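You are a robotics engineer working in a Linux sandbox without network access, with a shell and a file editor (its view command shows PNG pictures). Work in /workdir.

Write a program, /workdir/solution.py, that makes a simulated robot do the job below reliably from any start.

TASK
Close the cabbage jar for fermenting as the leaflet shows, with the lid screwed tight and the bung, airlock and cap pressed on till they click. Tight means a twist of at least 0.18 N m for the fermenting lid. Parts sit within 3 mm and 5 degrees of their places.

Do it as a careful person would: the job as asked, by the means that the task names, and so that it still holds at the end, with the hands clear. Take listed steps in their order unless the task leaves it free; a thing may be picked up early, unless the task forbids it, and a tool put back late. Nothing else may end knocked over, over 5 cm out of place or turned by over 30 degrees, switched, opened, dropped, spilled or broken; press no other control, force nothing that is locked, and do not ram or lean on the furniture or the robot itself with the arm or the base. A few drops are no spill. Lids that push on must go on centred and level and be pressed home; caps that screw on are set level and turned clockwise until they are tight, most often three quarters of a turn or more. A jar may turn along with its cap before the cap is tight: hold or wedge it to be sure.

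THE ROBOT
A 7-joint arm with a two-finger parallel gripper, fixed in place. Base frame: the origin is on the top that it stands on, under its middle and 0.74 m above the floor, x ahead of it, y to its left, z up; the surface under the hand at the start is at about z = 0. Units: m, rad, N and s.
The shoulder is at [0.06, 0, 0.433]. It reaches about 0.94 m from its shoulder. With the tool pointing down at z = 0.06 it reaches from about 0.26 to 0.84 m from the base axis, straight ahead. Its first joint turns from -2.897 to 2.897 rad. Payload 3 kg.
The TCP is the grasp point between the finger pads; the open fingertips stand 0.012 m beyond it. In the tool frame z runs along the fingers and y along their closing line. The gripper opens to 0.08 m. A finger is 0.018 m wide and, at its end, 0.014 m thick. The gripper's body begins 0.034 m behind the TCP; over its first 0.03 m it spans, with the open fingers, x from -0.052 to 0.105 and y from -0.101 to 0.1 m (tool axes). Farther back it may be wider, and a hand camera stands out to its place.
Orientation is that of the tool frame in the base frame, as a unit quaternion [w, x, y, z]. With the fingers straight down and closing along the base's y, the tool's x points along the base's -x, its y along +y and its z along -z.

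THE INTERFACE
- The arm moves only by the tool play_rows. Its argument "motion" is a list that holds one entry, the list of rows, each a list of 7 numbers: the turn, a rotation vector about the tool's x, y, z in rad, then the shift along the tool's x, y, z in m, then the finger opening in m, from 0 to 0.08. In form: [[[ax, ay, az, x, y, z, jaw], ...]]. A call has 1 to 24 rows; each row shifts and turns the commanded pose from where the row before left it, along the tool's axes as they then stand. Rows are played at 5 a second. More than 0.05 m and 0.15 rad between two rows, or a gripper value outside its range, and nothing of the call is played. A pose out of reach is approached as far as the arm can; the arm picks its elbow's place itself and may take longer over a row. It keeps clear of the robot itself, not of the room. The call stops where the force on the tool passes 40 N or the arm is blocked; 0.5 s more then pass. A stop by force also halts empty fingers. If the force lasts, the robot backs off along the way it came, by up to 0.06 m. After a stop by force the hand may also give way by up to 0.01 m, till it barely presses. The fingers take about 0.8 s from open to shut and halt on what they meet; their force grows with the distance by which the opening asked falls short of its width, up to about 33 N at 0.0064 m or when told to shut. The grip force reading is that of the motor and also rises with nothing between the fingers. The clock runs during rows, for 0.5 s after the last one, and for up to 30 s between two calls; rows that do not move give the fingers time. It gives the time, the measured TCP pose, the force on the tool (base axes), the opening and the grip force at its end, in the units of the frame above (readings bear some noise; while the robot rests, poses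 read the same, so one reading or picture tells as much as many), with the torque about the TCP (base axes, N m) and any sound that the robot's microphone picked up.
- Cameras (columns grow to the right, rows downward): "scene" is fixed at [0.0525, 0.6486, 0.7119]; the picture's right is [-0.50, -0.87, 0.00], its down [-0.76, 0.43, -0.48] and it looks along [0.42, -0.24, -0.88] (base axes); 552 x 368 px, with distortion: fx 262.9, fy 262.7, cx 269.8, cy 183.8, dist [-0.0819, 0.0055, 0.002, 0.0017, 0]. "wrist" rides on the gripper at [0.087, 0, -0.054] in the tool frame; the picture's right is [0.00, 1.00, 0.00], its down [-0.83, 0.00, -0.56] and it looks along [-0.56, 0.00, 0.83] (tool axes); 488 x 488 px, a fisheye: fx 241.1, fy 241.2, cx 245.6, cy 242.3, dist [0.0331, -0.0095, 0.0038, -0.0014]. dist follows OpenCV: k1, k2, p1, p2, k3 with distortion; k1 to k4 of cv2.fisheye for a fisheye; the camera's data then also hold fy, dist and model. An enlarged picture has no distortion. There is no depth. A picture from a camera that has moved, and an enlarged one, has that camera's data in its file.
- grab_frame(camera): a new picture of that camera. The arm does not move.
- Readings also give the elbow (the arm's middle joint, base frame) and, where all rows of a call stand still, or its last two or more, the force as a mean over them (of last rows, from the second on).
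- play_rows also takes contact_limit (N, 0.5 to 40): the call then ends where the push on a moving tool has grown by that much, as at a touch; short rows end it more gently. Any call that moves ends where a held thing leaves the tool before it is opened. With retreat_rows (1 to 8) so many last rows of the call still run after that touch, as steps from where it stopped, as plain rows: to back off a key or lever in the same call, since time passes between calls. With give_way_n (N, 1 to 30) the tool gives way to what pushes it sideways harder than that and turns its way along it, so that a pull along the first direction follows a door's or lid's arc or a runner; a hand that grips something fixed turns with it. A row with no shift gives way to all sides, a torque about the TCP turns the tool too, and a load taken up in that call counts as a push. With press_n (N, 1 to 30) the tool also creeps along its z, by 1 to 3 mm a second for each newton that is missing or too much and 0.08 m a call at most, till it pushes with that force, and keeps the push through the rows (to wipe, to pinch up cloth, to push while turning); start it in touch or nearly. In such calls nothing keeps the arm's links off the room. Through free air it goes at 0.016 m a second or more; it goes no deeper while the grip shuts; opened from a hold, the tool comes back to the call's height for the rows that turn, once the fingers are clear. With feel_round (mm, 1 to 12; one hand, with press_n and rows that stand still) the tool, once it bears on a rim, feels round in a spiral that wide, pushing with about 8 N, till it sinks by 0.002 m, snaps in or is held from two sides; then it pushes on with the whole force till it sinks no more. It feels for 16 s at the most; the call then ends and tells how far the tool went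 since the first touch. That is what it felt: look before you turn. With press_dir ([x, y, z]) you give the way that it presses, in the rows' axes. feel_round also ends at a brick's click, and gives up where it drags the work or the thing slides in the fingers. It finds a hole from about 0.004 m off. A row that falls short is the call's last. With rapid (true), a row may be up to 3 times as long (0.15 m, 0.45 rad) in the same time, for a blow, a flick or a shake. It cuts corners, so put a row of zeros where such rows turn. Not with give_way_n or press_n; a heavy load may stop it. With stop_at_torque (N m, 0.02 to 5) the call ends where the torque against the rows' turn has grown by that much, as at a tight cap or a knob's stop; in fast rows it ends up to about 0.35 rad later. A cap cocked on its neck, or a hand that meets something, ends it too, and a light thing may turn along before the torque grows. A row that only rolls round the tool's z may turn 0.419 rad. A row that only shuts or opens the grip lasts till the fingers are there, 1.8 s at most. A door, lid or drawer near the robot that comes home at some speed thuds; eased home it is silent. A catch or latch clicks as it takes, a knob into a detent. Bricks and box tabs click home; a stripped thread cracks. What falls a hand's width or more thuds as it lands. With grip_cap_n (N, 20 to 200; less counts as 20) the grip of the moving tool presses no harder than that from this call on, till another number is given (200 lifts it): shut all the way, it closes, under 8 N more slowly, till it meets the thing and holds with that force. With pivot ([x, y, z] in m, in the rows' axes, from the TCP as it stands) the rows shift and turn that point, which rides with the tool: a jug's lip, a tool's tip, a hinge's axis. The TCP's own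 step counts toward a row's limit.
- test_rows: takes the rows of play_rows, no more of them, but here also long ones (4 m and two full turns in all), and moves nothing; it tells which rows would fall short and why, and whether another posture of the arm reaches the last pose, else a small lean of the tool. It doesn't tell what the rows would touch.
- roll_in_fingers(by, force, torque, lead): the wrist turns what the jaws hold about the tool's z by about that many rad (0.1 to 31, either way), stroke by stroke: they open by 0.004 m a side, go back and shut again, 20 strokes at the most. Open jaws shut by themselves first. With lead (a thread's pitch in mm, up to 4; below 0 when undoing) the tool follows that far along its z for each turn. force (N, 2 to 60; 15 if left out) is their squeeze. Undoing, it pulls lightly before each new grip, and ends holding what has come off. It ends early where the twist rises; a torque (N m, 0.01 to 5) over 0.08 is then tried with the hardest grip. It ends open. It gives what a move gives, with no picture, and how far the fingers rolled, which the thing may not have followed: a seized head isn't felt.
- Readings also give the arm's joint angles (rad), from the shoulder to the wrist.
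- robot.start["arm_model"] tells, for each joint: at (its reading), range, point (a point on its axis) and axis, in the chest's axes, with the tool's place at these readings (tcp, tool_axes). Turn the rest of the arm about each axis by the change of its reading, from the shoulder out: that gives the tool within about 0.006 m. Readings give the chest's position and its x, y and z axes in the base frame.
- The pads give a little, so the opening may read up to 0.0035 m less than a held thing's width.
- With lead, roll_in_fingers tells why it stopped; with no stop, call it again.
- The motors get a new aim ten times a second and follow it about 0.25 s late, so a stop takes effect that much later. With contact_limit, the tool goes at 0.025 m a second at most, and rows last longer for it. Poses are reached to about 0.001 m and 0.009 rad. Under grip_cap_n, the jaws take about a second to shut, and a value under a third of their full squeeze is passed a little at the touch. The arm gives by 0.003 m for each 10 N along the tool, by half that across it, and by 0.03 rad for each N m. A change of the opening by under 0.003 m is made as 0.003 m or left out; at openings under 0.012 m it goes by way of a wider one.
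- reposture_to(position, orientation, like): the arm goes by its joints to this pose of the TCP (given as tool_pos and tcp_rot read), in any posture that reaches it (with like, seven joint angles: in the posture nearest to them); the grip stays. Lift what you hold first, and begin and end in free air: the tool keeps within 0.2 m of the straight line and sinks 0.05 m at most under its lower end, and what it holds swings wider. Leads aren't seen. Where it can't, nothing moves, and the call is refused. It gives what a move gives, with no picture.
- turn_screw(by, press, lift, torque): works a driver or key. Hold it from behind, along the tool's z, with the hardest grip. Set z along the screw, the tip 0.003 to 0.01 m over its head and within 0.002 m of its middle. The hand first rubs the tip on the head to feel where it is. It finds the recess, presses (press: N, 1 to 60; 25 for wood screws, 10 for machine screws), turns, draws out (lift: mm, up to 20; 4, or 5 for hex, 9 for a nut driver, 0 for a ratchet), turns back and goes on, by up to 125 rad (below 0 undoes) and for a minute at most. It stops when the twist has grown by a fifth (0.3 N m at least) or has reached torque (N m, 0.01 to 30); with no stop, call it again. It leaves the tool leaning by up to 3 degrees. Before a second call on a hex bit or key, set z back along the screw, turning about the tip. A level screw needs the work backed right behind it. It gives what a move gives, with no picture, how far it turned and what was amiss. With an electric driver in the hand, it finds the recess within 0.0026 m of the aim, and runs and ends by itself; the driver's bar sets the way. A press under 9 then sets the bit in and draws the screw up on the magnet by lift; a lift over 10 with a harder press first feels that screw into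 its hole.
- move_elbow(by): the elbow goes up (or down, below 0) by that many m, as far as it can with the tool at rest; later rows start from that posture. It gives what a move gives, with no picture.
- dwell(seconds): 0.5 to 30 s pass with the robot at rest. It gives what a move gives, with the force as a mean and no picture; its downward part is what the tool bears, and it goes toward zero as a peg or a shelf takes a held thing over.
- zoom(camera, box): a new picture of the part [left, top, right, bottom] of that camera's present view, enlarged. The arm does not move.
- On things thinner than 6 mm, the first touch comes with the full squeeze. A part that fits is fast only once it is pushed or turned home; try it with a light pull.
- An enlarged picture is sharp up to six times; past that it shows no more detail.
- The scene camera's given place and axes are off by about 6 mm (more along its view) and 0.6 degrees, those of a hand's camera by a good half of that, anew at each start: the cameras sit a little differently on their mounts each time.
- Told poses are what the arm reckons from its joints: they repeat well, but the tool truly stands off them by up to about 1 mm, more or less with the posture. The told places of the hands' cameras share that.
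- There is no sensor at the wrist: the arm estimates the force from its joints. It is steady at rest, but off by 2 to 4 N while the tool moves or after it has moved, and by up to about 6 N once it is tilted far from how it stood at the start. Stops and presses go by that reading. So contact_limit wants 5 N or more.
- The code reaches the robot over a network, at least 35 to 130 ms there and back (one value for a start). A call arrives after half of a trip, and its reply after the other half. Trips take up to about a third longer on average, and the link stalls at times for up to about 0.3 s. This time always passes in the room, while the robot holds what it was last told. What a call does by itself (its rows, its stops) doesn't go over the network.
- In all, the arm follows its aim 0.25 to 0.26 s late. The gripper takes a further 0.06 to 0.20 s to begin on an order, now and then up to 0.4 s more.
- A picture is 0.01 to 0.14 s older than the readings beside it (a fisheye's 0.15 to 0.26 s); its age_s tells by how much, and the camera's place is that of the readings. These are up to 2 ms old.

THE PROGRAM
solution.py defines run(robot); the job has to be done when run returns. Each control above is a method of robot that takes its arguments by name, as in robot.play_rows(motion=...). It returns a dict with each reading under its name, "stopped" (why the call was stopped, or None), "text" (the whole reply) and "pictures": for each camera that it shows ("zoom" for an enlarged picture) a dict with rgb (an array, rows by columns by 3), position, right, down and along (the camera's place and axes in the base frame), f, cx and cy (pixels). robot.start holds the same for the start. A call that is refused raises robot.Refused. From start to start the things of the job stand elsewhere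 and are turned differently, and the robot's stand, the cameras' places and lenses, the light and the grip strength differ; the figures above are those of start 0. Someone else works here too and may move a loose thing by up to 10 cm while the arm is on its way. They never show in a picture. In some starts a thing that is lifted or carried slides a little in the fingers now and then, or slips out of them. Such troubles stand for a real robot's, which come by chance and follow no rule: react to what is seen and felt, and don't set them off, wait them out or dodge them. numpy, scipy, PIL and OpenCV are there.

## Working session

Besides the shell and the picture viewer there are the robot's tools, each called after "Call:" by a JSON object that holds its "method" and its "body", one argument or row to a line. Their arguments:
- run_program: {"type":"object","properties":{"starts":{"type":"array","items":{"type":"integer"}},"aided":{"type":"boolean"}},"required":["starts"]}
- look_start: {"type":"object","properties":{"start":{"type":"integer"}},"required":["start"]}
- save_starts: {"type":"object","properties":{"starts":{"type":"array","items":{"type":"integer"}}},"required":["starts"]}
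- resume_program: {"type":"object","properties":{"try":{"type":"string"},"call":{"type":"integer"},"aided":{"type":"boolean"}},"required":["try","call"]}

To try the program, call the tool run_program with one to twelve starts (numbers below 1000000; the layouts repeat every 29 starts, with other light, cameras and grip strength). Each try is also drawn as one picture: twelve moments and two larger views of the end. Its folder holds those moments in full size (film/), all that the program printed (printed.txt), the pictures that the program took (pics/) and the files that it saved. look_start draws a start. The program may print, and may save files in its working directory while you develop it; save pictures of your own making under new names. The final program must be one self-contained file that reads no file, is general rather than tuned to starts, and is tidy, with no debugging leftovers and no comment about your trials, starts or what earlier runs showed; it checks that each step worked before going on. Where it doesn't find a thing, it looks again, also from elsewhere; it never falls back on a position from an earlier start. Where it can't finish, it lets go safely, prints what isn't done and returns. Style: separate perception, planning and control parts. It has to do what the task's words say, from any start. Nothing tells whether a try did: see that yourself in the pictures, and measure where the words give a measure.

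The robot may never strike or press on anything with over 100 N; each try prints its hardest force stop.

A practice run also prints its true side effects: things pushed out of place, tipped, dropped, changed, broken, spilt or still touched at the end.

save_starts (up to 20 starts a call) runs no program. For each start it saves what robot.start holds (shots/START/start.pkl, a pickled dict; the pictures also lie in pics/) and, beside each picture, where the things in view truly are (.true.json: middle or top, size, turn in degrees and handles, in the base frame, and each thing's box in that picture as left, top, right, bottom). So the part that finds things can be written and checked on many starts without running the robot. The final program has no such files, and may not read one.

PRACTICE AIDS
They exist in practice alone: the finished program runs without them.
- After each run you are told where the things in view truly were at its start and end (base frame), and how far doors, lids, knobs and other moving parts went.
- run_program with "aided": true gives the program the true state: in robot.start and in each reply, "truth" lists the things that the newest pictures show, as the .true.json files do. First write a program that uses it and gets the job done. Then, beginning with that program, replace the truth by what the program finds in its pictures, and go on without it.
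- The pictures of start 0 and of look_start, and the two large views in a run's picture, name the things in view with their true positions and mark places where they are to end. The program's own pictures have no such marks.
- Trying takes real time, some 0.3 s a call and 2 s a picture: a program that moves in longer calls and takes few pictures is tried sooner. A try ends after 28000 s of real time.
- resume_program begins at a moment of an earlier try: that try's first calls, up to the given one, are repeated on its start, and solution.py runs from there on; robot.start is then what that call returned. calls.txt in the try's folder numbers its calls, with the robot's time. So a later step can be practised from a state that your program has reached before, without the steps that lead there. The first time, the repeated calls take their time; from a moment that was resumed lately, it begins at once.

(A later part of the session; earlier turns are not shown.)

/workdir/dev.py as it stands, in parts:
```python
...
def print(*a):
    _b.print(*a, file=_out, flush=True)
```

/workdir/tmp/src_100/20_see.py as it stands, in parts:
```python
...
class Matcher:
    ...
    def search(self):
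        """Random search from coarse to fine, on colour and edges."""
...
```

```bash
cd /workdir; cut -c1-190 runs/101_start1034/dev.txt | head -120
```

```text
  . 0 resume from (np.float64(0.0002449489742783588), '/workdir/runs/100_start1034/ckpt_airlock.pkl') 515.6
  . 0 ===== airlock
  . 0 route [cost 1.29 goal [   9. -409.   18.] yaw 120 tilt 46 tw 0.0 direct q [-1.3  0.2 -0.2  2.  -0.3  1.6 -0.4]] (-1, -1)
  . 9 close look airlock <e0.94 c0.34 s1.00> 1.6<e0.94 c0.34 s1.00> 1.6<e0.95 c0.34 s1.00>
  . 9 correction 0.002042 0.04882 0.05
  . 13 gripped airlock 0.0337 21.7 [-0.0002 -0.0006 0.0003]
  . 14 route [cost 0.43 goal [330. -33. 226.] yaw -15 tilt -44 tw 0.0 direct q [-0.2 -0.3  0.   2.5  0.1  1.7 -3.1]] (-2, -3)
  . 22 in hand airlock <e0.82 c0.54 s0.91> shift [0.26 0.82 0.2] turn [-0.42 -0.24 0.4]
  . 26 at mouth [0.2 0.24 19.32] 0.009739
  . 27 lowered [-0.3 0.34 2.02] [-0.2, -0.9, 2.2] False
  . 28 route [cost 1.46 goal [329. -32. 226.] yaw -0 tilt -11 tw 0.0 direct q [-0.1 -0.5 -0.   2.8 -0.   1.1 -3.2]] (-1, -1)
  . 38 gripped airlock 0.0329 21.7 [-0.0006 -0.0001 0]
  . 39 pressed 10 [0.11 -0.17 -0.55] [-2.0, 1.0, 10.0] False
  . 40 pressed 15 [0.21 0.03 -0.75] [-3.1, 1.2, 13.7] False
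  . 41 pressed 20 [-0.29 0.43 -1.95] [-4.7, 1.5, 19.8] True
  . 43 eased [-0.39 0.43 -1.85] [-0.7, 0.8, 1.0]
  . 44 route [cost 0.87 goal [329. -32. 343.] yaw -90 tilt 0 tw 0.0 direct q [ 0.3 -0.9 -0.5  3.  -0.4  1.  -1.4]] (-1, -1)
  . 49 route [cost 0.87 goal [329. -32. 343.] yaw 90 tilt 0 tw 0.0 direct q [ 0.3 -0.9 -0.5  3.  -0.4  1.   1.8]] (-1, -1)
  . 52 on jar airlock <e0.88 c0.62 s1.00> (-0.3 0.3 -0.0 | 0.4 -0.1 57.3)
  . 52 ===== bell
  . 52 route [cost 5.75 goal [429. -56.  36.] yaw -45 tilt -23 tw 0.0 direct q [ 0.3 -0.2 -0.5  2.4  0.1  1.2 -2.7]] (-1, -1)
  . 60 close look bell <e0.93 c0.97 s1.00> 0.0<e0.94 c0.97 s1.00> 1.6<e0.43 c0.74 s0.87> 1.6<e0.41 c0.69 s0.88> 3.1<e0.69 c0.90 s1.00>
  . 60 correction 0.001005 0 0.004858
  . 64 gripped bell 0.0218 21.7 [-0 0.0007 0.0005]
  . 65 route [cost 0.49 goal [329. -32. 262.] yaw -0 tilt -23 tw 0.0 direct q [-0.1 -0.5 -0.   2.7 -0.   1.3 -3.2]] (-2, -3)
  . 72 in hand bell <e0.65 c0.97 s0.84> shift [1.25 0.32 1.32] turn [-0.53 7.85 0.27]
  . 76 at mouth [0.18 0.1 22.99] 0.005437
  . 77 lowered [-0.62 0.4 -0.51] [-0.1, 0.3, 0.8] False
  . 82 route [cost 0.87 goal [329. -32. 343.] yaw -90 tilt 0 tw 0.0 direct q [ 0.3 -0.9 -0.5  3.  -0.4  1.  -1.4]] (-1, -1)
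  . 87 route [cost 0.87 goal [329. -32. 343.] yaw 90 tilt 0 tw 0.0 direct q [ 0.3 -0.9 -0.5  3.  -0.4  1.   1.8]] (-1, -1)
  . 90 on jar bell <e0.64 c0.24 s1.00> (-3.1 0.8 0.5 | 0.3 -0.2 57.3)
  . 90 on jar, wider bell <e0.64 c0.24 s1.00> (-3.1 0.8 0.5 | 0.3 -0.2 57.3)
bell: the bell does not sit right on the jar
  . 91 route [cost 0.87 goal [329. -32. 343.] yaw -90 tilt 0 tw 0.0 direct q [ 0.3 -0.9 -0.5  3.  -0.4  1.  -1.4]] (-1, -1)
  . 94 route [cost 0.87 goal [329. -32. 343.] yaw 90 tilt 0 tw 0.0 direct q [ 0.3 -0.9 -0.5  3.  -0.4  1.   1.8]] (-1, -1)
  . 97 on jar bell <e0.66 c0.24 s1.00> (-3.2 0.8 0.3 | 0.3 -0.3 57.3)
  . 97 on jar, wider bell <e0.66 c0.24 s1.00> (-3.2 0.8 0.3 | 0.3 -0.3 57.3)
bell: the hand finds no clear way
  . 98 route [cost 0.87 goal [329. -32. 343.] yaw -90 tilt 0 tw 0.0 direct q [ 0.3 -0.9 -0.5  3.  -0.4  1.  -1.4]] (-1, -1)
  . 101 route [cost 0.87 goal [329. -32. 343.] yaw 90 tilt 0 tw 0.0 direct q [ 0.3 -0.9 -0.5  3.  -0.4  1.   1.8]] (-1, -1)
  . 104 on jar bell <e0.64 c0.25 s1.00> (-3.0 0.7 0.4 | 0.1 -0.2 57.3)
  . 104 on jar, wider bell <e0.64 c0.25 s1.00> (-3.0 0.7 0.4 | 0.1 -0.2 57.3)
bell: the hand finds no clear way
  . 105 route [cost 0.87 goal [329. -32. 343.] yaw -90 tilt 0 tw 0.0 direct q [ 0.3 -0.9 -0.5  3.  -0.4  1.  -1.4]] (-1, -1)
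  . 108 route [cost 0.87 goal [329. -32. 343.] yaw 90 tilt 0 tw 0.0 direct q [ 0.3 -0.9 -0.5  3.  -0.4  1.   1.8]] (-1, -1)
  . 111 on jar bell <e0.63 c0.25 s1.00> (-3.2 0.9 0.1 | 0.3 -0.3 57.3)
  . 111 on jar, wider bell <e0.63 c0.25 s1.00> (-3.2 0.9 0.1 | 0.3 -0.3 57.3)
bell: the hand finds no clear way
  . 112 route [cost 0.87 goal [329. -32. 343.] yaw -90 tilt 0 tw 0.0 direct q [ 0.3 -0.9 -0.5  3.  -0.4  1.  -1.4]] (-1, -1)
  . 115 route [cost 0.87 goal [329. -32. 343.] yaw 90 tilt 0 tw 0.0 direct q [ 0.3 -0.9 -0.5  3.  -0.4  1.   1.8]] (-1, -1)
  . 118 on jar bell <e0.66 c0.26 s1.00> (-3.2 0.7 0.2 | 0.2 -0.2 57.3)
  . 118 on jar, wider bell <e0.66 c0.26 s1.00> (-3.2 0.7 0.2 | 0.2 -0.2 57.3)
bell: the hand finds no clear way
  . 119 route [cost 0.87 goal [329. -32. 343.] yaw -90 tilt 0 tw 0.0 direct q [ 0.3 -0.9 -0.5  3.  -0.4  1.  -1.4]] (-1, -1)
  . 122 route [cost 0.87 goal [329. -32. 343.] yaw 90 tilt 0 tw 0.0 direct q [ 0.3 -0.9 -0.5  3.  -0.4  1.   1.8]] (-1, -1)
  . 125 on jar bell <e0.64 c0.26 s1.00> (-3.2 0.9 0.2 | 0.2 -0.1 57.3)
  . 125 on jar, wider bell <e0.64 c0.26 s1.00> (-3.2 0.9 0.2 | 0.2 -0.1 57.3)
bell: the hand finds no clear way
  . 126 route [cost 0.87 goal [329. -32. 343.] yaw -90 tilt 0 tw 0.0 direct q [ 0.3 -0.9 -0.5  3.  -0.4  1.  -1.4]] (-1, -1)
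  . 129 route [cost 0.87 goal [329. -32. 343.] yaw 90 tilt 0 tw 0.0 direct q [ 0.3 -0.9 -0.5  3.  -0.4  1.   1.8]] (-1, -1)
  . 132 on jar bell <e0.66 c0.25 s1.00> (-3.2 1.0 0.2 | 0.3 -0.3 57.3)
  . 132 on jar, wider bell <e0.66 c0.25 s1.00> (-3.2 1.0 0.2 | 0.3 -0.3 57.3)
bell: the hand finds no clear way
  . 133 route [cost 0.87 goal [329. -32. 343.] yaw -90 tilt 0 tw 0.0 direct q [ 0.3 -0.9 -0.5  3.  -0.4  1.  -1.4]] (-1, -1)
  . 136 route [cost 0.87 goal [329. -32. 343.] yaw 90 tilt 0 tw 0.0 direct q [ 0.3 -0.9 -0.5  3.  -0.4  1.   1.8]] (-1, -1)
  . 139 on jar bell <e0.65 c0.25 s1.00> (-3.3 0.8 0.2 | 0.2 -0.2 57.3)
  . 139 on jar, wider bell <e0.65 c0.25 s1.00> (-3.3 0.8 0.2 | 0.2 -0.2 57.3)
bell: the hand finds no clear way
  . 140 route [cost 0.87 goal [329. -32. 343.] yaw -90 tilt 0 tw 0.0 direct q [ 0.3 -0.9 -0.5  3.  -0.4  1.  -1.4]] (-1, -1)
  . 143 route [cost 0.87 goal [329. -32. 343.] yaw 90 tilt 0 tw 0.0 direct q [ 0.3 -0.9 -0.5  3.  -0.4  1.   1.8]] (-1, -1)
  . 146 on jar bell <e0.65 c0.26 s1.00> (-3.2 1.0 0.2 | 0.2 -0.4 57.3)
  . 146 on jar, wider bell <e0.65 c0.26 s1.00> (-3.2 1.0 0.2 | 0.2 -0.4 57.3)
bell: the hand finds no clear way
  . 147 route [cost 0.87 goal [329. -32. 343.] yaw -90 tilt 0 tw 0.0 direct q [ 0.3 -0.9 -0.5  3.  -0.4  1.  -1.4]] (-1, -1)
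  . 150 route [cost 0.87 goal [329. -32. 343.] yaw 90 tilt 0 tw 0.0 direct q [ 0.3 -0.9 -0.5  3.  -0.4  1.   1.8]] (-1, -1)
  . 153 on jar bell <e0.65 c0.26 s1.00> (-3.3 0.7 0.0 | 0.3 -0.4 57.3)
  . 153 on jar, wider bell <e0.65 c0.26 s1.00> (-3.3 0.7 0.0 | 0.3 -0.4 57.3)
bell: the hand finds no clear way
Stopped: the bell could not be put on. Not done: bell, cap.
  . 153 cpu 46.4 MB 184
```

```bash
cd /workdir; cat src/31_plan.py
```

```text
@dataclass
class Route:
    """A way down to a goal at one orientation: from top, at carrying height, by way of near."""
    goal: Pose
    lead: np.ndarray            # from the goal to near
    opening: float              # of the fingers
    cost: float = 0.0
    twist: float = 0.0          # the hand can turn this far clockwise about the upright at the goal
    direct: bool = True         # a part taken this way can go on the jar without a new grip
    aside: float = 0.0          # the hand stands this far off the part; the fingers slide it over as they shut
    gap: float = 0.0            # between the hand at the goal and the nearest obstacle
    rise: np.ndarray = None     # from near to top
    path: np.ndarray = None     # the joint angles at each of the stations

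    @property
    def near(self):
        return self.goal + self.lead

    def stations(self):
        """Poses along the way, from the far end of the twist up to the top."""
        angles = np.linspace(self.twist, 0, 1 + int(2.2 * abs(self.twist)))[:-1]
        return ([self.goal.turned(-Z * angle) for angle in angles]
                + [self.goal + self.lead * share for share in (0, 0.33, 0.67, 1)]
                + [self.near + self.rise * share for share in (0.15, 0.3, 0.5, 0.75, 1)])


@functools.lru_cache
def hand_points(opening):
    return np.concatenate([solid.skin(0.012) for solid in HAND_BODY]
                          + [solid.skin(0.005) for solid in fingers(opening)])


def load_points(part, hold):
    """Points on a held part, in the tool frame; hold is the tool's pose in the part's frame."""
    return hold.local(np.concatenate([solid.skin(0.008) for solid in part.shape.solids]))


def clearance(points, solids):
    """The least distance from some points to some solids, counted up to 0.05."""
    middle = (points.min(0) + points.max(0)) / 2
    reach = norm(points - middle).max() + 0.05
    return min([0.05] + [solid.distance(points).min() for solid in solids if solid.distance(middle) < reach])


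def sieve(routes, solids, most=4000):
    """Drops the routes at whose goal the hand plainly lies in a solid, and thins out the rest if they are many."""
    places = np.reshape([route.goal.p for route in routes], (-1, 3))
    axes = np.reshape([route.goal.R for route in routes], (-1, 3, 3))
    alive = np.arange(len(routes))
    for point in np.concatenate([solid.skin(0.035) for solid in HAND_BODY]):
        alive = alive[distance(solids, places[alive] + axes[alive] @ point) > 0]
    return [routes[i] for i in alive[::1 + len(alive) // most]]


def slant_of(hold):
    """The tilt of the hand on a part that stands upright; positive with the camera lifted."""
    return np.arctan2(hold.R[2, 0], -hold.R[2, 2])


def fingertip_drop(tilt):
    return 0.012 * np.cos(tilt) + 0.009 * abs(np.sin(tilt))


def hand_drop(tilt):
    """How far below the TCP the lowest point of the tilted hand is."""
    x, _, z = hand_points(0.08).T
    return (np.multiply.outer(np.cos(tilt), z) - np.multiply.outer(np.sin(tilt), x)).max(-1)


YAWS = np.arange(24) * np.pi / 12
TILTS = (0.0, 0.1, -0.1, 0.2, -0.2, 0.3, -0.3, 0.4, -0.4, 0.52, -0.52, 0.7, -0.7, 0.85, 1.0)
RELEASE_TILTS = np.arange(-0.7, 1.49, 0.02)
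# The lowest heights of the TCP at which both hand and wrist stay off the table.
RELEASE_HEIGHTS = np.maximum(hand_drop(RELEASE_TILTS) + 0.003, 0.072 - WRIST * np.cos(RELEASE_TILTS))


def grip_height(part, tilt):
    """How far above the foot of an upright part the TCP takes it."""
    return max(part.grip, part.floor + fingertip_drop(tilt) + 0.001)


@functools.lru_cache
def standing_grips(part):
    """Grips on an upright part: the tool's pose in the part's frame, the opening on the way, and a cost."""
    return [(Pose(R=turn(Z * yaw)) @ Pose((0, offset, grip_height(part, tilt)), hand_down(0.0, tilt)),
             part.width + 0.016, 0.8 * abs(tilt))
            for yaw, tilt, offset in itertools.product(YAWS, TILTS, {part.offset, -part.offset})]


@functools.lru_cache
def skirt_grips(part):
    """The same for a part that lies open side up: one finger goes in, and the hand leans along the wall."""
    return [(Pose(0.002 * Z, turn(Z * yaw) @ turn(Y * np.pi))
             @ Pose(side * Y * (part.radius - part.skirt / 2), hand_down(0.0, tilt)), part.skirt + 0.016, 0.0)
            for yaw, tilt, side in itertools.product(YAWS, (-0.78, -0.7, -0.64, -0.58, -0.3, 0, 0.4), (1, -1))]


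@functools.lru_cache
def any_grips(part, lean, fine=False):
    """The same for a part at any lean; best across its axis, else askew. The fine choice is for tight corners."""
    yaws = np.arange(72) * np.pi / 36 if fine else YAWS
    tilts = np.arange(-0.5, 1.35, 0.1) if fine else (-0.52, -0.43, -0.35, -0.18, 0, 0.18, 0.35, 0.6, 0.7, 0.8, 0.9, 1)
    pose, grips = part.resting(np.zeros(3), lean), []
    skin = pose @ np.concatenate([solid.skin(0.002) for solid in part.shape.solids])
    heights = (part.grip, 0.67 * part.height, 0.5 * part.height, 0.15 * part.height)
    shifts = (0, 0.004, -0.004) if fine else (0,)
    for yaw, tilt, along, shift, offset in itertools.product(yaws, tilts, heights, shifts, {part.offset, -part.offset}):
        skew = abs(np.sin(yaw) * np.sin(lean))
        if skew > 0.1 and (tilt > 0.65 or along == part.grip) and not fine:
            continue
        tool = Pose(pose @ (Z * along) + shift * heading(yaw), hand_down(yaw, tilt)) @ Pose(Y * offset)
        lowest = hand_drop(tilt) + 0.0035 + 0.021 * (part is AIRLOCK and skew > 0.9)
        tool = tool.at_height(max(tool.p[2], lowest))
        x, y, z = tool.local(skin).T
        between = y[(abs(x) < 0.01) & (z < 0.013) & (abs(y) < 0.05)]
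        on_pads = y[(abs(x) < 0.008) & (abs(z) < 0.007) & (abs(y) < 0.05)]
        if len(on_pads) and 0.9 * part.width < np.ptp(between) < min(0.071, np.ptp(on_pads) / 0.85 + 0.001):
            cost = 0.4 * abs(tilt) + 2.5 * skew ** 2 + 20 * abs(along - 0.65 * part.height) + 80 * abs(shift)
            grips.append((pose.inverse() @ tool @ Pose(Y * (between.min() + between.max()) / 2),
                          round(min(np.ptp(between) + 0.015, 0.08), 3), cost + 4 * part.thinness(along)))
    return grips


@dataclass
class Release:
    """How a held part is let go on the table."""
    rank: int       # of the rest that it then takes, among the part's rests
    risk: float     # 0 if it is set right into that rest, 1 if it only just falls into it
    tilt: float     # of the hand
    height: float   # of the TCP


def best_release(part, hold):
    """The release that brings a held part into the best rest that the tilt of the hand allows."""
    up = np.stack([np.sin(RELEASE_TILTS), 0 * RELEASE_TILTS, -np.cos(RELEASE_TILTS)], 1)
    held = hold.inverse()
    leans = np.arccos(np.clip(up @ held.axis, -1, 1))
    touching = part.foot_height(leans) - up @ held.p
    heights = np.maximum(touching, RELEASE_HEIGHTS)
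    for rank, (lean, tolerance) in enumerate(part.rests):
        risks = (abs(leans - lean) / tolerance) ** 2 + ((heights - touching) / part.fall) ** 2
        i = (risks + 0.01 * abs(RELEASE_TILTS)).argmin()
        if risks[i] < 1 or rank == len(part.rests) - 1:
            return Release(rank, risks[i], RELEASE_TILTS[i], heights[i])


def turns_over(part, hold):
    """Whether this is a grip on the skirt by which an upturned part can be tipped on to its foot."""
    return part.shows_skirt(Pose(R=hold.R @ hand_down(0.0))) and best_release(part, hold).rank == 0


def settled(part, pose):
    """The pose that a part comes to rest in when it is let go."""
    lean, _ = min(part.rests, key=lambda rest: abs(pose.lean - rest[0]) / rest[1])
    return part.resting(flat(part.middle(pose)), lean, bearing(pose.axis) * (not is_round(lean)))


class Planner:
    """Chooses how the hand gets to things without touching anything else."""

    CARRY_HEIGHT = 0.33    # clears everything on the table
    CLUTTER_HEIGHT = 0.14  # only the leaflet and the jar stand higher
    LEAST_GAP = 0.002
    SHOULDER_ROOM = 0.285  # the wrist stays this far from the shoulder
    NEW_GRIP_COST = 2.5
    ARM_SHAPES = ((0, 0), (0.7, 0), (-0.7, 0), (0, 2.4), (0, -2.4))  # swivel of the elbow, flip of the wrist

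    def __init__(self, kinematics, world):
        self.kinematics, self.world = kinematics, world
        self.jar_routes = {}  # the best route to the jar for each kind of hold
        self.mishaps = []  # goals of routes on which something went wrong

    def routes(self, wishes, avoid, graze=(), load=np.zeros((0, 3))):
        """Yields the routes among wishes that the arm can take, best first.

        Hand and load keep well clear of the solids in avoid; the hand may pass close to graze.
        """
        doubt, passed = self.world.table.doubt_reader(), []
        for route in wishes:
            points = route.goal @ hand_points(route.opening)
            if points[:, 2].min() < self.LEAST_GAP or clearance(points, graze) < self.LEAST_GAP / 2:
                continue
            route.gap = clearance(points, avoid)
            if route.gap >= self.LEAST_GAP:
                route.cost += 0.016 / (route.gap + 0.003) + 6 * doubt(points).mean()
                route.cost += sum(np.all(np.less(route.goal.gap(goal), (0.04, 0.6))) for goal in self.mishaps)
                passed += self._rises(route, np.r_[hand_points(route.opening), load])
        waiting = []
        for route in self._reachable(passed):
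            while waiting and waiting[0].cost <= route.cost:
                yield waiting.pop(0)
            hand, solids = hand_points(route.opening), [*avoid, *graze]
            if self._arm_gap(route.path, solids) <= 0 or any(
                    clearance(pose @ np.r_[hand, load], avoid) < self.LEAST_GAP
                    or clearance(pose @ hand, graze) < self.LEAST_GAP / 2 for pose in route.stations()):
                continue
            route.path = self.kinematics.retraced(route.stations(), route.path)
            gap = 0 if route.path is None else self._arm_gap(route.path, solids)
            if gap > 0:
                route.cost += 200 * max(0, 0.01 - gap)
                route.cost += 60 * max(0, -self._arm_gap(self.kinematics.drifted(route.path), STAND))
                bisect.insort(waiting, route, key=lambda route: route.cost)
        yield from waiting

    def _rises(self, route, points):
        """The route with its ways up to carrying height, out or in to where the wrist is at ease."""
        lift = self.CARRY_HEIGHT - (route.near @ points)[:, 2].min()
        if lift <= 0:
            return [replace(route, rise=np.zeros(3))]
        wrist = flat(route.near.p - WRIST * route.near.axis - self.kinematics.foot)
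        shift = np.clip(norm(wrist), 0.345, 0.74) - norm(wrist)
        ways = [(1, 0)] + [(1.8, 0), (2.2, 0.8), (2.2, -0.8)] * bool(shift > 0.03)
        return [replace(route, cost=route.cost + 0.2 * (stretch - 1),
                        rise=Z * lift + stretch * shift * heading(bearing(wrist) + swing)) for stretch, swing in ways]

    def _reachable(self, routes):
        """The routes that some posture can follow all the way, best first."""
        if not routes:
            return []
        swivels, flips = np.repeat(self.ARM_SHAPES, len(routes), 0).T
        chains, found = [route.stations() for route in routes] * len(self.ARM_SHAPES), []
        seeds = self.kinematics.seeds([poses[0] for poses in chains], swivels, flips)
        for i, postures in self.kinematics.follow(chains, seeds).items():
            route, path = routes[i % len(routes)], self.kinematics.facing_forward(postures)
            slack = self.kinematics.slack(path).min()
            if slack > 0.03:
                cost = route.cost + 0.06 / min(slack, 0.5) + 0.4 * abs(path[:, 2]).max()
                cost += 3 * self.kinematics.winds_up(path) + 2 * bool(flips[i])
                found.append(replace(route, cost=cost, path=path))
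        return sorted(found, key=lambda route: route.cost)

    def _arm_gap(self, postures, solids):
        """How far the elbow, forearm and wrist keep from some solids, the table and the shoulder."""
        joints, axes, tcp, tool = self.kinematics.chain(postures)
        elbow, wrist, flange = joints[:, 3], joints[:, 4], joints[:, 6]
        solids = [solid for solid in solids if solid not in PEDESTAL]
        balls = [(elbow + share * (wrist - elbow), 0.085) for share in (0.25, 0.5, 0.75, 1)]
        balls += [(joints[:, 2], 0.11), (elbow, 0.11)]
        balls += [(wrist + 0.085 * axes[:, 5] - back * axes[:, 4], 0.068) for back in (0, 0.1)]
        balls += [(flange - back * axes[:, 6], 0.055) for back in (0.06, 0.12)]
        gaps = [np.minimum(distance(solids, centres), centres[:, 2]).min() - radius for centres, radius in balls]
        return min(*gaps, norm(tcp - WRIST * tool[:, :, 2] - joints[:, 0]).min() - self.SHOULDER_ROOM)

    def _gaps(self, posture, points):
        """The room around some points of the tool, and that around the arm."""
        points, solids = self.kinematics.pose(posture) @ points, self.world.screens()
        room = min(clearance(points, solids), points[:, 2].min() - self.CLUTTER_HEIGHT)
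        return np.array([room, self._arm_gap(posture, solids)])

    def _passes(self, start, end, points, needed):
        """Whether the needed gaps are kept on the way from one posture to another."""
        way = np.linspace(start, end, 3 + int(abs(end - start).max() / 0.06))
        return all((self._gaps(q, points) > needed).all() for first in range(4) for q in way[first::4])

    def crossing(self, old, new, points):
        """The lowest stations of two routes between which the hand can swing over directly, counted from the top."""
        exits, entries = ([k for k in range(-5, 0) if self._gaps(route.path[k], points)[0] > 0.045]
                          for route in (old, new))
        pairs = sorted(itertools.product(exits, entries),
                       key=lambda pair: old.stations()[pair[0]].p[2] + new.stations()[pair[1]].p[2])
        return next(((i, k) for i, k in pairs if self._passes(old.path[i], new.path[k], points, (0.038, 0))), (-1, -1))

    def _ways(self, start, end):
        """Chains of postures from one to another: straight, over a higher or wider point, or with the arm unfolded."""
        yield start, end
        here, middle, there = (self.kinematics.pose(q) for q in np.linspace(start, end, 3))
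        height, outward = max(here.p[2], there.p[2]), unit(flat(middle.p - self.kinematics.foot))
        vias = [(middle.at_height(height + lift) + outward * shift, (start + end) / 2)
                for lift, shift in ((0.04, 0), (0.04, 0.1), (0.04, -0.1), (0.14, 0.05), (0.1, 0.2))]
        for pose, seed in vias + [(here.at_height(height), start)]:
            via, reached = self.kinematics.solve(pose.p, pose.R, seed)
            if reached[0]:
                yield start, via[0], end
        for swing in (0, 0.6, -0.6):
            yield start, self.kinematics.unfolded(start, swing), self.kinematics.unfolded(end, swing), end

    def transit(self, start, end, points):
        """Hops (pose, posture) from one posture to another that keep the arm and points of the tool clear."""
        gaps = np.min([(0.045, 0.01), self._gaps(start, points), self._gaps(end, points)], 0)
        needed = np.minimum(gaps, 0.7 * gaps) - (0, 0.015)
        for way in self._ways(start, end):
            legs = list(zip(way, way[1:]))
            if all(self._passes(*leg, points, needed) for leg in legs):
                hops = [q for a, b in legs for q in np.linspace(a, b, 2 + int(abs(b - a)[:6].max() / 1.1))[1:]]
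                return [(self.kinematics.pose(q), q) for q in hops]
        return None

    def _outlooks(self, wishes):
        """Routes to poses from which to take a picture, given as (pose, cost)."""
        routes = [Route(pose, np.zeros(3), 0.08, cost) for pose, cost in wishes]
        return self.routes(routes, self.world.obstacles() + self.world.jar())

    def over_table(self, azimuth, radius, inward=False):
        """Outlooks over a stretch of the table, looking away from the robot or back at it."""
        yaw, tilt = (azimuth + 0.5, -0.1) if inward else (azimuth + np.pi, 0.22)
        place = self.kinematics.foot + Z * 0.4
        return self._outlooks([(Pose(place + heading(azimuth) * (radius + shift), hand_down(yaw + swing, tilt)),
                                10 * abs(shift) + abs(swing))
                               for shift in (0, 0.08, -0.06) for swing in (0, -1.0)])

    def over_jar(self, side):
        """Outlooks that see the jar across a corner of its holder; side counts quarter turns."""
        away = flat(self.world.holder.p - self.kinematics.foot)
        corner = bearing(self.world.holder.R[:, 0]) + np.pi / 4
        corner += np.pi / 2 * np.round(wrap(bearing(-away) + 0.1 - corner) / (np.pi / 2))
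        place = self.world.holder.p + Z * (self.CARRY_HEIGHT + 0.013)
        return self._outlooks([(Pose(place + unit(away) * shift, hand_down(corner + side * np.pi / 2)), 12 * shift)
                               for shift in np.arange(0, 0.17, 0.02)])

    def to_jar(self, part, hold):
        """Routes that bring a held part to its seat."""
        seat = self.world.seat(part) + Z * part.drop
        lead = Z * (part.mouth + 0.016 - seat.p[2])
        for twist in part.twist:
            wishes = [Route(seat @ Pose(R=turn(Z * yaw)) @ hold, lead, part.width + part.ease, twist=twist)
                      for yaw in YAWS]
            yield from self.routes(wishes, self.world.obstacles(but=part), self.world.jar(), load_points(part, hold))

    def to_part(self, part, pose, regrips=np.inf):
        """Routes to grip a loose part, best those that let it go straight on the jar.
        Grips that would need more than the given number of new grips are left out."""
        grips = (standing_grips(part) if pose.lean < 0.7 else skirt_grips(part) if part.shows_skirt(pose)
                 else any_grips(part, round(pose.lean, 3)))
        rated = [(grip, self._hold_cost(part, grip[0])) for grip in grips]
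        rated = [entry for entry in rated if entry[1] < self.NEW_GRIP_COST * (regrips + 1)]
        for route in self._to_grips(part, pose, rated):
            hold = pose.inverse() @ route.goal
            if not turns_over(part, hold) or self.turning_over(part, hold, route.path[3]):
                yield route

    def to_cornered(self, part, pose):
        """Routes to any grip that gets a part out of a tight corner, if need be with the hand off to one side."""
        rated = [(grip, self._regrip_cost(part, grip[0])) for grip in any_grips(part, round(pose.lean, 3), fine=True)]
        yield from self._to_grips(part, pose, rated, sides=(0, 0.5, -0.5, 1, -1))

    def _to_grips(self, part, pose, rated_grips, sides=(0,)):
        avoid, graze, wishes = self.world.obstacles(but=part), part.shape.at(pose), []
        (graze if part.spot(pose)[2] > 0.12 else avoid).extend(self.world.jar())
        for ((hold, opening, cost), hold_cost), side in itertools.product(rated_grips, sides):
            aside = side * (0.088 - opening) / 2
            goal, opening = pose @ hold @ Pose(Y * aside), round(min(opening + 2 * abs(aside), 0.08), 3)
            wishes.append(Route(goal, -0.055 * goal.axis, opening, cost + hold_cost + 50 * abs(aside),
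                                direct=hold_cost < self.NEW_GRIP_COST, aside=aside))
        wishes, screens = sieve(wishes, avoid), self.world.screens()
        for route in wishes:
            route.cost += 1.5 * any(solid.hides(part.middle(pose), route.near @ CAMERA.p) for solid in screens)
        return self.routes(wishes, avoid, graze)

    @staticmethod
    def _kind(part, hold):
        return part, round(slant_of(hold), 2), *(hold.p @ hold.R * (1, 0, 1)).round(3)

    def rule_out(self, part, hold):
        """Notes that the arm found no way to the jar with this kind of hold."""
        self.jar_routes[self._kind(part, hold)] = None

    def _hold_cost(self, part, hold):
        """How awkward it is to get a part on the jar when it is held this way."""
        off_best = abs(slant_of(hold) - part.slant)
        if abs(hold.R[2, 1]) < 0.05 and off_best < (0.25 if part.slant else 0.45) and hold.p[2] > part.grip - 0.002:
            kind = self._kind(part, hold)
            if kind not in self.jar_routes:
                self.jar_routes[kind] = next(self.to_jar(part, hold), None)
            if self.jar_routes[kind]:
                return min(4 * off_best + 0.5 * self.jar_routes[kind].cost, self.NEW_GRIP_COST - 0.5)
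        return self._regrip_cost(part, hold)

    def _regrip_cost(self, part, hold):
        release = best_release(part, hold)
        return self.NEW_GRIP_COST * (1 + release.rank + 0.8 * release.risk)

    def to_fitted(self, part, pose):
        """Routes to take a new grip from above on a part that stands on the jar."""
        lead = Z * max(0.045, part.mouth + 0.016 - part.seat)
        for twist in part.twist:
            wishes = [Route(pose @ hold, lead, part.width + part.ease, 5 * cost, twist)
                      for hold, _, cost in standing_grips(part) if hold.lean > np.pi - 0.45]
            yield from self.routes(wishes, self.world.obstacles(but=part), self.world.jar())

    def turning_over(self, part, hold, posture):
        """How a held part is turned over where it is, low above the table; None if there is no room for that.

        Gives the poses of the swing, those of a retreat on which the sinking fingertips let the part
        slide off them, and the route by which the hand then leaves.
        """
        start, release, hand = self.kinematics.pose(posture), best_release(part, hold), hand_points(0.04)
        laden, solids = np.r_[hand, load_points(part, hold)], self.world.obstacles(but=part) + self.world.jar()
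        yaw, backs = bearing(start.R[:, 0]), np.linspace(0.015, 0.12, 8)
        goal = Pose(start.at_height(release.height).p, hand_down(yaw, release.tilt))
        swing = [start.towards(goal, share) for share in np.linspace(0, 1, 23)[1:]]
        swing = [pose + Z * max(0.0, 0.012 - (pose @ laden)[:, 2].min()) for pose in swing]
        retreat = [Pose(flat(goal.p) - back * heading(yaw) + Z * (hand_drop(tilt) + 0.005), hand_down(yaw, tilt))
                   for back, tilt in zip(backs, np.interp(backs, (0, 0.075), (release.tilt, 0.8)))]
        route = self._rises(Route(retreat[-1], 0.04 * Z, 0.04), hand)[0]
        path = self.kinematics.follow([swing + retreat + route.stations()], posture).get(0)
        if path is None or self.kinematics.overbent(path) or self._arm_gap(path, solids) < 0:
            return None
        swept = [pose @ laden for pose in swing] + [pose @ hand for pose in retreat + route.stations()]
        doubt = self.world.table.doubt_reader()(goal @ hand).mean()
        if doubt > 0.3 or min(clearance(points, solids) for points in swept) < 0.012:
            return None
        return swing, retreat, replace(route, path=path[len(swing + retreat):])

    def to_table(self, part, hold, opening):
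        """Routes that set a held part down on bare wood, as nearly upright as can be,
        at a place where it can then be gripped better."""
        release, others = best_release(part, hold), self.world.obstacles(but=part) + self.world.jar()
        spots = np.array([flat(self.world.holder.p) + reach * heading(yaw)
                          for reach in (0.17, 0.22, 0.27, 0.32) for yaw in YAWS])
        room = np.minimum(self.world.table.room(spots) + 0.03, distance(others, spots + Z * 0.02))
        costs = 8 * abs(norm(spots - self.kinematics.foot) - 0.5) - 20 * np.minimum(room, 0.14)
        for spot in spots[[i for i in np.argsort(costs) if room[i] > part.radius + 0.04][:6]]:
            goals = [Pose(spot + Z * release.height, hand_down(yaw, release.tilt)) for yaw in YAWS]
            goals = [goal + flat(spot - part.middle(goal @ hold.inverse())) for goal in goals]
            wishes, found = [Route(goal, 0.015 * Z - 0.04 * goal.axis, opening) for goal in goals], []
            for route in self.routes(wishes, others, (), load_points(part, hold)):
                rest = settled(part, route.goal @ hold.inverse())
                if all(route.goal is not other.goal for other, _ in found):
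                    found.append((route, next(self.to_part(part, rest, release.rank), None)))
                if is_round(rest.lean):
                    break
            found = [(route.cost + again.cost, route) for route, again in found if again]
            yield from (route for _, route in sorted(found, key=lambda entry: entry[0])[:3])
```

```bash
cd /workdir; cat > t89.py <<'EOF'
import sys,glob,re,numpy as np
lo=int(sys.argv[1])
for d in sorted(glob.glob('runs/*_start*')):
    n=int(d.split('/')[1][:3])
    if n<lo: continue
    try: L=open(d+'/dev.txt').read().split('\n')
    except: continue
    ih=None
    for l in L:
        m=re.search(r'route \[cost \S+ goal \[\s*(\S+)\s+(\S+)\s+(\S+)\] yaw (\S+) tilt (\S+)',l)
        if m: last=[float(x) for x in m.groups()]
        m=re.search(r'in hand bell (.*)',l)
        if m: ih=(m.group(1),last)
        m=re.search(r'on jar bell <.*?> \((.*?) \| (.*?)\)',l)
        if m and ih:
            o=np.array(m.group(1).split(),float)
            print(d[5:].ljust(14),'off %.1f'%np.hypot(*o[:2]),'yaw %4.0f tilt %3.0f'%tuple(ih[1][3:]),ih[0],o[:2]); ih=None
EOF
python t89.py 70 | cut -c1-170; ls runs/101_start1034/pics | head -30
```

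```text
072_start61    off 1.1 yaw  165 tilt   0 <e0.82 c0.66 s0.83> shift [0.02 0.38 -1.39] turn [0.05 -0.73 -0] [ 0.9 -0.6]
072_start63    off 1.2 yaw  135 tilt   0 <e0.83 c0.94 s0.84> shift [-0.39 0.02 0.33] turn [0.32 -0.48 0] [-0.6 -1. ]
072_start64    off 0.7 yaw  180 tilt   6 <e0.78 c0.70 s0.80> shift [-0.09 0.21 0.22] turn [-0.06 -0.36 -0.01] [ 0.1 -0.7]
072_start65    off 1.3 yaw  -30 tilt   0 <e0.93 c0.90 s0.84> shift [0.63 0.26 -0.57] turn [-0.19 0.73 0] [0.4 1.2]
072_start66    off 0.2 yaw  120 tilt   0 <e0.86 c0.63 s0.86> shift [-0.44 0.2 -0.53] turn [0.03 -0.93 0] [-0.2 -0.1]
072_start67    off 1.4 yaw   -0 tilt -23 <e0.98 c0.73 s0.82> shift [1.29 0.12 -1.64] turn [0.05 0.66 -0.03] [1.1 0.8]
072_start68    off 0.5 yaw -135 tilt  11 <e0.80 c0.59 s0.85> shift [-0.25 0.23 0.31] turn [-0 -0.35 -0] [ 0.1 -0.5]
072_start69    off 1.9 yaw  180 tilt   0 <e0.98 c0.94 s0.84> shift [-1.28 0.19 1.94] turn [-0.05 0.89 0] [-1.9 -0.4]
074_start70    off 0.8 yaw   30 tilt -17 <e0.89 c0.69 s0.80> shift [-0 0.1 -0.69] turn [0.16 -0.36 -0.05] [0.6 0.5]
074_start71    off 0.5 yaw   75 tilt   0 <e0.94 c0.66 s0.79> shift [-0.22 0.04 -0.98] turn [0.22 0.97 -0] [0.2 0.5]
074_start72    off 0.9 yaw   15 tilt   0 <e0.84 c0.72 s0.89> shift [-0.27 0.18 -0.94] turn [0.1 -0.86 0] [-0.9 -0.3]
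074_start87    off 0.7 yaw   15 tilt   0 <e0.85 c0.86 s0.83> shift [-0.41 0.4 -0.06] turn [-0.09 -1.12 -0] [-0.6  0.4]
074_start88    off 1.0 yaw  -90 tilt   0 <e0.98 c0.99 s0.79> shift [-0.75 0.16 -0.67] turn [0.05 0.76 0] [1.  0.1]
074_start89    off 1.4 yaw  180 tilt  17 <e0.84 c0.73 s0.80> shift [0.07 0.2 -0.45] turn [0.11 -0.28 0.03] [1.4 0. ]
076_start19    off 1.3 yaw  180 tilt   6 <e0.85 c0.68 s0.78> shift [0.54 0.28 -0.47] turn [-0.21 -0.86 -0.02] [1.3 0. ]
079_start45    off 0.4 yaw  120 tilt   0 <e0.92 c0.58 s0.84> shift [0.3 0.16 -0.45] turn [0.12 0.9 -0] [-0.3  0.2]
079_start48    off 2.6 yaw   -0 tilt -23 <e0.71 c0.82 s0.83> shift [1.98 0.37 0.4] turn [-0.53 9.14 0.27] [-2.6  0.3]
081_start20    off 2.2 yaw   -0 tilt -17 <e0.93 c0.69 s0.79> shift [-0.35 0.2 -0.31] turn [0.01 0.06 -0] [ 1.8 -1.2]
085_start22    off 0.5 yaw  -15 tilt -17 <e0.86 c0.96 s0.83> shift [0.01 0.37 -0.18] turn [-0.16 -1.26 0.05] [ 0.5 -0.2]
085_start23    off 0.4 yaw  -60 tilt  -6 <e0.94 c0.78 s0.86> shift [0.76 0.26 -0.8] turn [-0.26 0.58 0.03] [0.4 0.1]
087_start57    off 0.2 yaw  -75 tilt   0 <e0.89 c1.00 s0.85> shift [0.01 0.09 0.25] turn [0.27 -0.96 0] [-0.2  0.1]
087_start74    off 0.8 yaw   15 tilt   0 <e0.94 c0.77 s0.83> shift [0.14 0.36 0.02] turn [0.05 0.55 0] [-0.8  0. ]
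087_start78    off 0.4 yaw   -0 tilt -17 <e0.93 c0.76 s0.85> shift [0.86 0.3 -0.35] turn [-0.08 -0.32 0.03] [0.4 0.1]
088_start116   off 0.5 yaw   60 tilt   0 <e0.81 c0.66 s0.86> shift [-0.02 0.3 -1] turn [-0.18 -0.85 -0] [0.5 0.1]
088_start117   off 0.6 yaw  135 tilt   0 <e0.99 c0.69 s0.80> shift [0.37 0.32 -1.09] turn [-0.1 0.59 0] [ 0.6 -0.1]
088_start118   off 1.4 yaw  180 tilt  17 <e0.87 c0.75 s0.86> shift [0.64 0.12 0.02] turn [0.26 -0.16 0.08] [ 1.2 -0.7]
088_start120   off 0.9 yaw -150 tilt   0 <e0.81 c0.67 s0.79> shift [-0.55 0.09 -0.65] turn [0.15 -0.73 0] [ 0.1 -0.9]
095_start121   off 0.4 yaw   75 tilt   0 <e0.92 c0.70 s0.84> shift [0.92 -0.05 -0.06] turn [0.45 0.92 -0.01] [0.1 0.4]
095_start122   off 1.2 yaw  180 tilt   6 <e0.97 c0.71 s0.79> shift [-0.36 0.18 0.53] turn [0.09 1.15 0.01] [-1.2 -0.3]
095_start123   off 0.9 yaw -135 tilt   0 <e0.95 c0.93 s0.79> shift [-0.87 0.18 -0.11] turn [0.03 1.1 -0] [ 0.3 -0.9]
095_start124   off 0.2 yaw  120 tilt   0 <e0.91 c0.65 s0.85> shift [-0.71 0.18 -0.45] turn [0.06 0.77 -0] [0.1 0.2]
095_start125   off 0.9 yaw   30 tilt -23 <e0.91 c0.73 s0.80> shift [1.14 -0.07 -1.02] turn [0.33 1.32 -0.14] [0.6 0.7]
096_start126   off 0.5 yaw -135 tilt  11 <e0.94 c0.51 s0.85> shift [-0.55 0.11 -0.74] turn [0.24 0.84 0.05] [ 0.2 -0.5]
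096_start127   off 0.1 yaw  -15 tilt   0 <e0.93 c0.75 s0.84> shift [0.08 0.29 -0.5] turn [-0.03 0.9 0] [-0.1  0.1]
096_start128   off 1.0 yaw   30 tilt -11 <e0.86 c0.77 s0.79> shift [-0.29 0.16 -0.45] turn [-0.08 -1.52 0.02] [1.  0.3]
096_start129   off 0.7 yaw -165 tilt   0 <e0.97 c1.00 s0.79> shift [0.53 0.11 -0.47] turn [0.21 0.91 -0] [-0.6 -0.3]
096_start130   off 0.3 yaw  180 tilt   0 <e0.83 c0.60 s0.82> shift [0.43 0.26 -0.6] turn [-0.31 -0.34 -0] [-0.  -0.3]
097_start131   off 0.1 yaw   90 tilt   0 <e0.88 c0.70 s0.80> shift [0.34 0.05 -0.3] turn [0.27 -0.51 0] [ 0.  -0.1]
097_start132   off 1.7 yaw  120 tilt   0 <e0.90 c0.47 s0.85> shift [-0.15 0.1 -0.45] turn [0.14 0.9 -0] [-1.1  1.3]
097_start133   off 1.1 yaw   15 tilt -23 <e0.94 c0.73 s0.80> shift [-0.3 0.11 -0.9] turn [0.18 0.67 -0.08] [ 1.1 -0.1]
097_start134   off 1.0 yaw -165 tilt   0 <e0.86 c0.66 s0.86> shift [0.31 0.01 -0.74] turn [0.47 0.18 -0] [0.4 0.9]
097_start135   off 1.1 yaw  -15 tilt -23 <e0.83 c0.71 s0.82> shift [-0.66 0.16 0.29] turn [-0.32 -1.49 0.13] [-0.9 -0.6]
098_start136   off 0.5 yaw   -0 tilt -17 <e0.95 c0.74 s0.86> shift [2.09 0.3 1.71] turn [-0.07 0.12 0.02] [-0.4  0.3]
098_start137   off 0.4 yaw  -30 tilt   0 <e0.86 c0.78 s0.79> shift [-0.35 0.17 0.22] turn [0.1 -1.66 0] [-0.1  0.4]
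098_start138   off 1.6 yaw  -30 tilt -17 <e0.96 c0.75 s0.84> shift [0.91 0.25 -0.4] turn [0.03 0.07 -0.01] [ 1.1 -1.2]
098_start139   off 0.8 yaw  120 tilt   6 <e0.85 c0.63 s0.87> shift [-0.33 0.33 -0.02] turn [-0.03 0.86 -0] [-0.5 -0.6]
098_start140   off 0.7 yaw  -15 tilt   0 <e0.91 c0.71 s0.79> shift [0.33 0.35 0.26] turn [-0.15 0.67 0] [0.2 0.7]
099_start141   off 0.9 yaw  165 tilt   0 <e0.92 c0.71 s0.79> shift [-0.2 0.08 -0.03] turn [-0.36 -0.13 -0] [0.8 0.4]
099_start142   off 0.5 yaw  180 tilt  17 <e0.89 c0.83 s0.78> shift [0.42 0.22 -0.34] turn [-0.07 1.34 -0.02] [0.5 0.1]
099_start143   off 0.5 yaw -165 tilt  17 <e0.90 c0.82 s0.85> shift [-0.13 0.22 -0.23] turn [-0.27 0.8 -0.08] [-0.3  0.4]
099_start144   off 0.6 yaw -150 tilt   0 <e0.91 c0.84 s0.83> shift [-0.16 0.15 -0.48] turn [0.12 0.57 -0] [0.6 0. ]
099_start165   off 0.7 yaw   -0 tilt -17 <e0.92 c0.73 s0.87> shift [-0.78 0.19 -0.32] turn [-0.09 0.12 0.03] [-0.5 -0.5]
100_start1003  off 0.9 yaw   15 tilt -23 <e0.98 c0.70 s0.83> shift [0.48 0.37 -1.56] turn [-0.2 0.62 0.09] [0.5 0.7]
100_start1016  off 0.2 yaw -150 tilt   0 <e0.81 c0.86 s0.83> shift [-0.03 0.11 -0.07] turn [0.19 -0.87 0] [ 0.2 -0.1]
100_start1021  off 1.6 yaw  180 tilt   6 <e0.95 c0.72 s0.85> shift [0.61 0.16 0.1] turn [-0.02 0.9 -0] [-1.1  1.1]
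100_start1034  off 0.1 yaw   -0 tilt  -6 <e0.78 c0.75 s0.85> shift [0.17 0.38 -0.97] turn [-0.29 -0.95 0.03] [-0.1  0.1]
100_start1047  off 0.3 yaw  -90 tilt   0 <e0.87 c0.93 s0.80> shift [0.19 0.19 0.19] turn [0.21 0.47 -0] [ 0.1 -0.3]
101_start1034  off 3.2 yaw   -0 tilt -23 <e0.65 c0.97 s0.84> shift [1.25 0.32 1.32] turn [-0.53 7.85 0.27] [-3.1  0.8]
340_zoom.json
340_zoom.png
346_wrist.json
346_wrist.png
350_zoom.json
350_zoom.png
363_zoom.json
363_zoom.png
392_zoom.json
392_zoom.png
395_zoom.json
395_zoom.png
399_wrist.json
399_wrist.png
404_zoom.json
404_zoom.png
416_zoom.json
416_zoom.png
432_zoom.json
432_zoom.png
435_zoom.json
435_zoom.png
439_zoom.json
439_zoom.png
442_zoom.json
442_zoom.png
446_zoom.json
446_zoom.png
450_zoom.json
450_zoom.png
```

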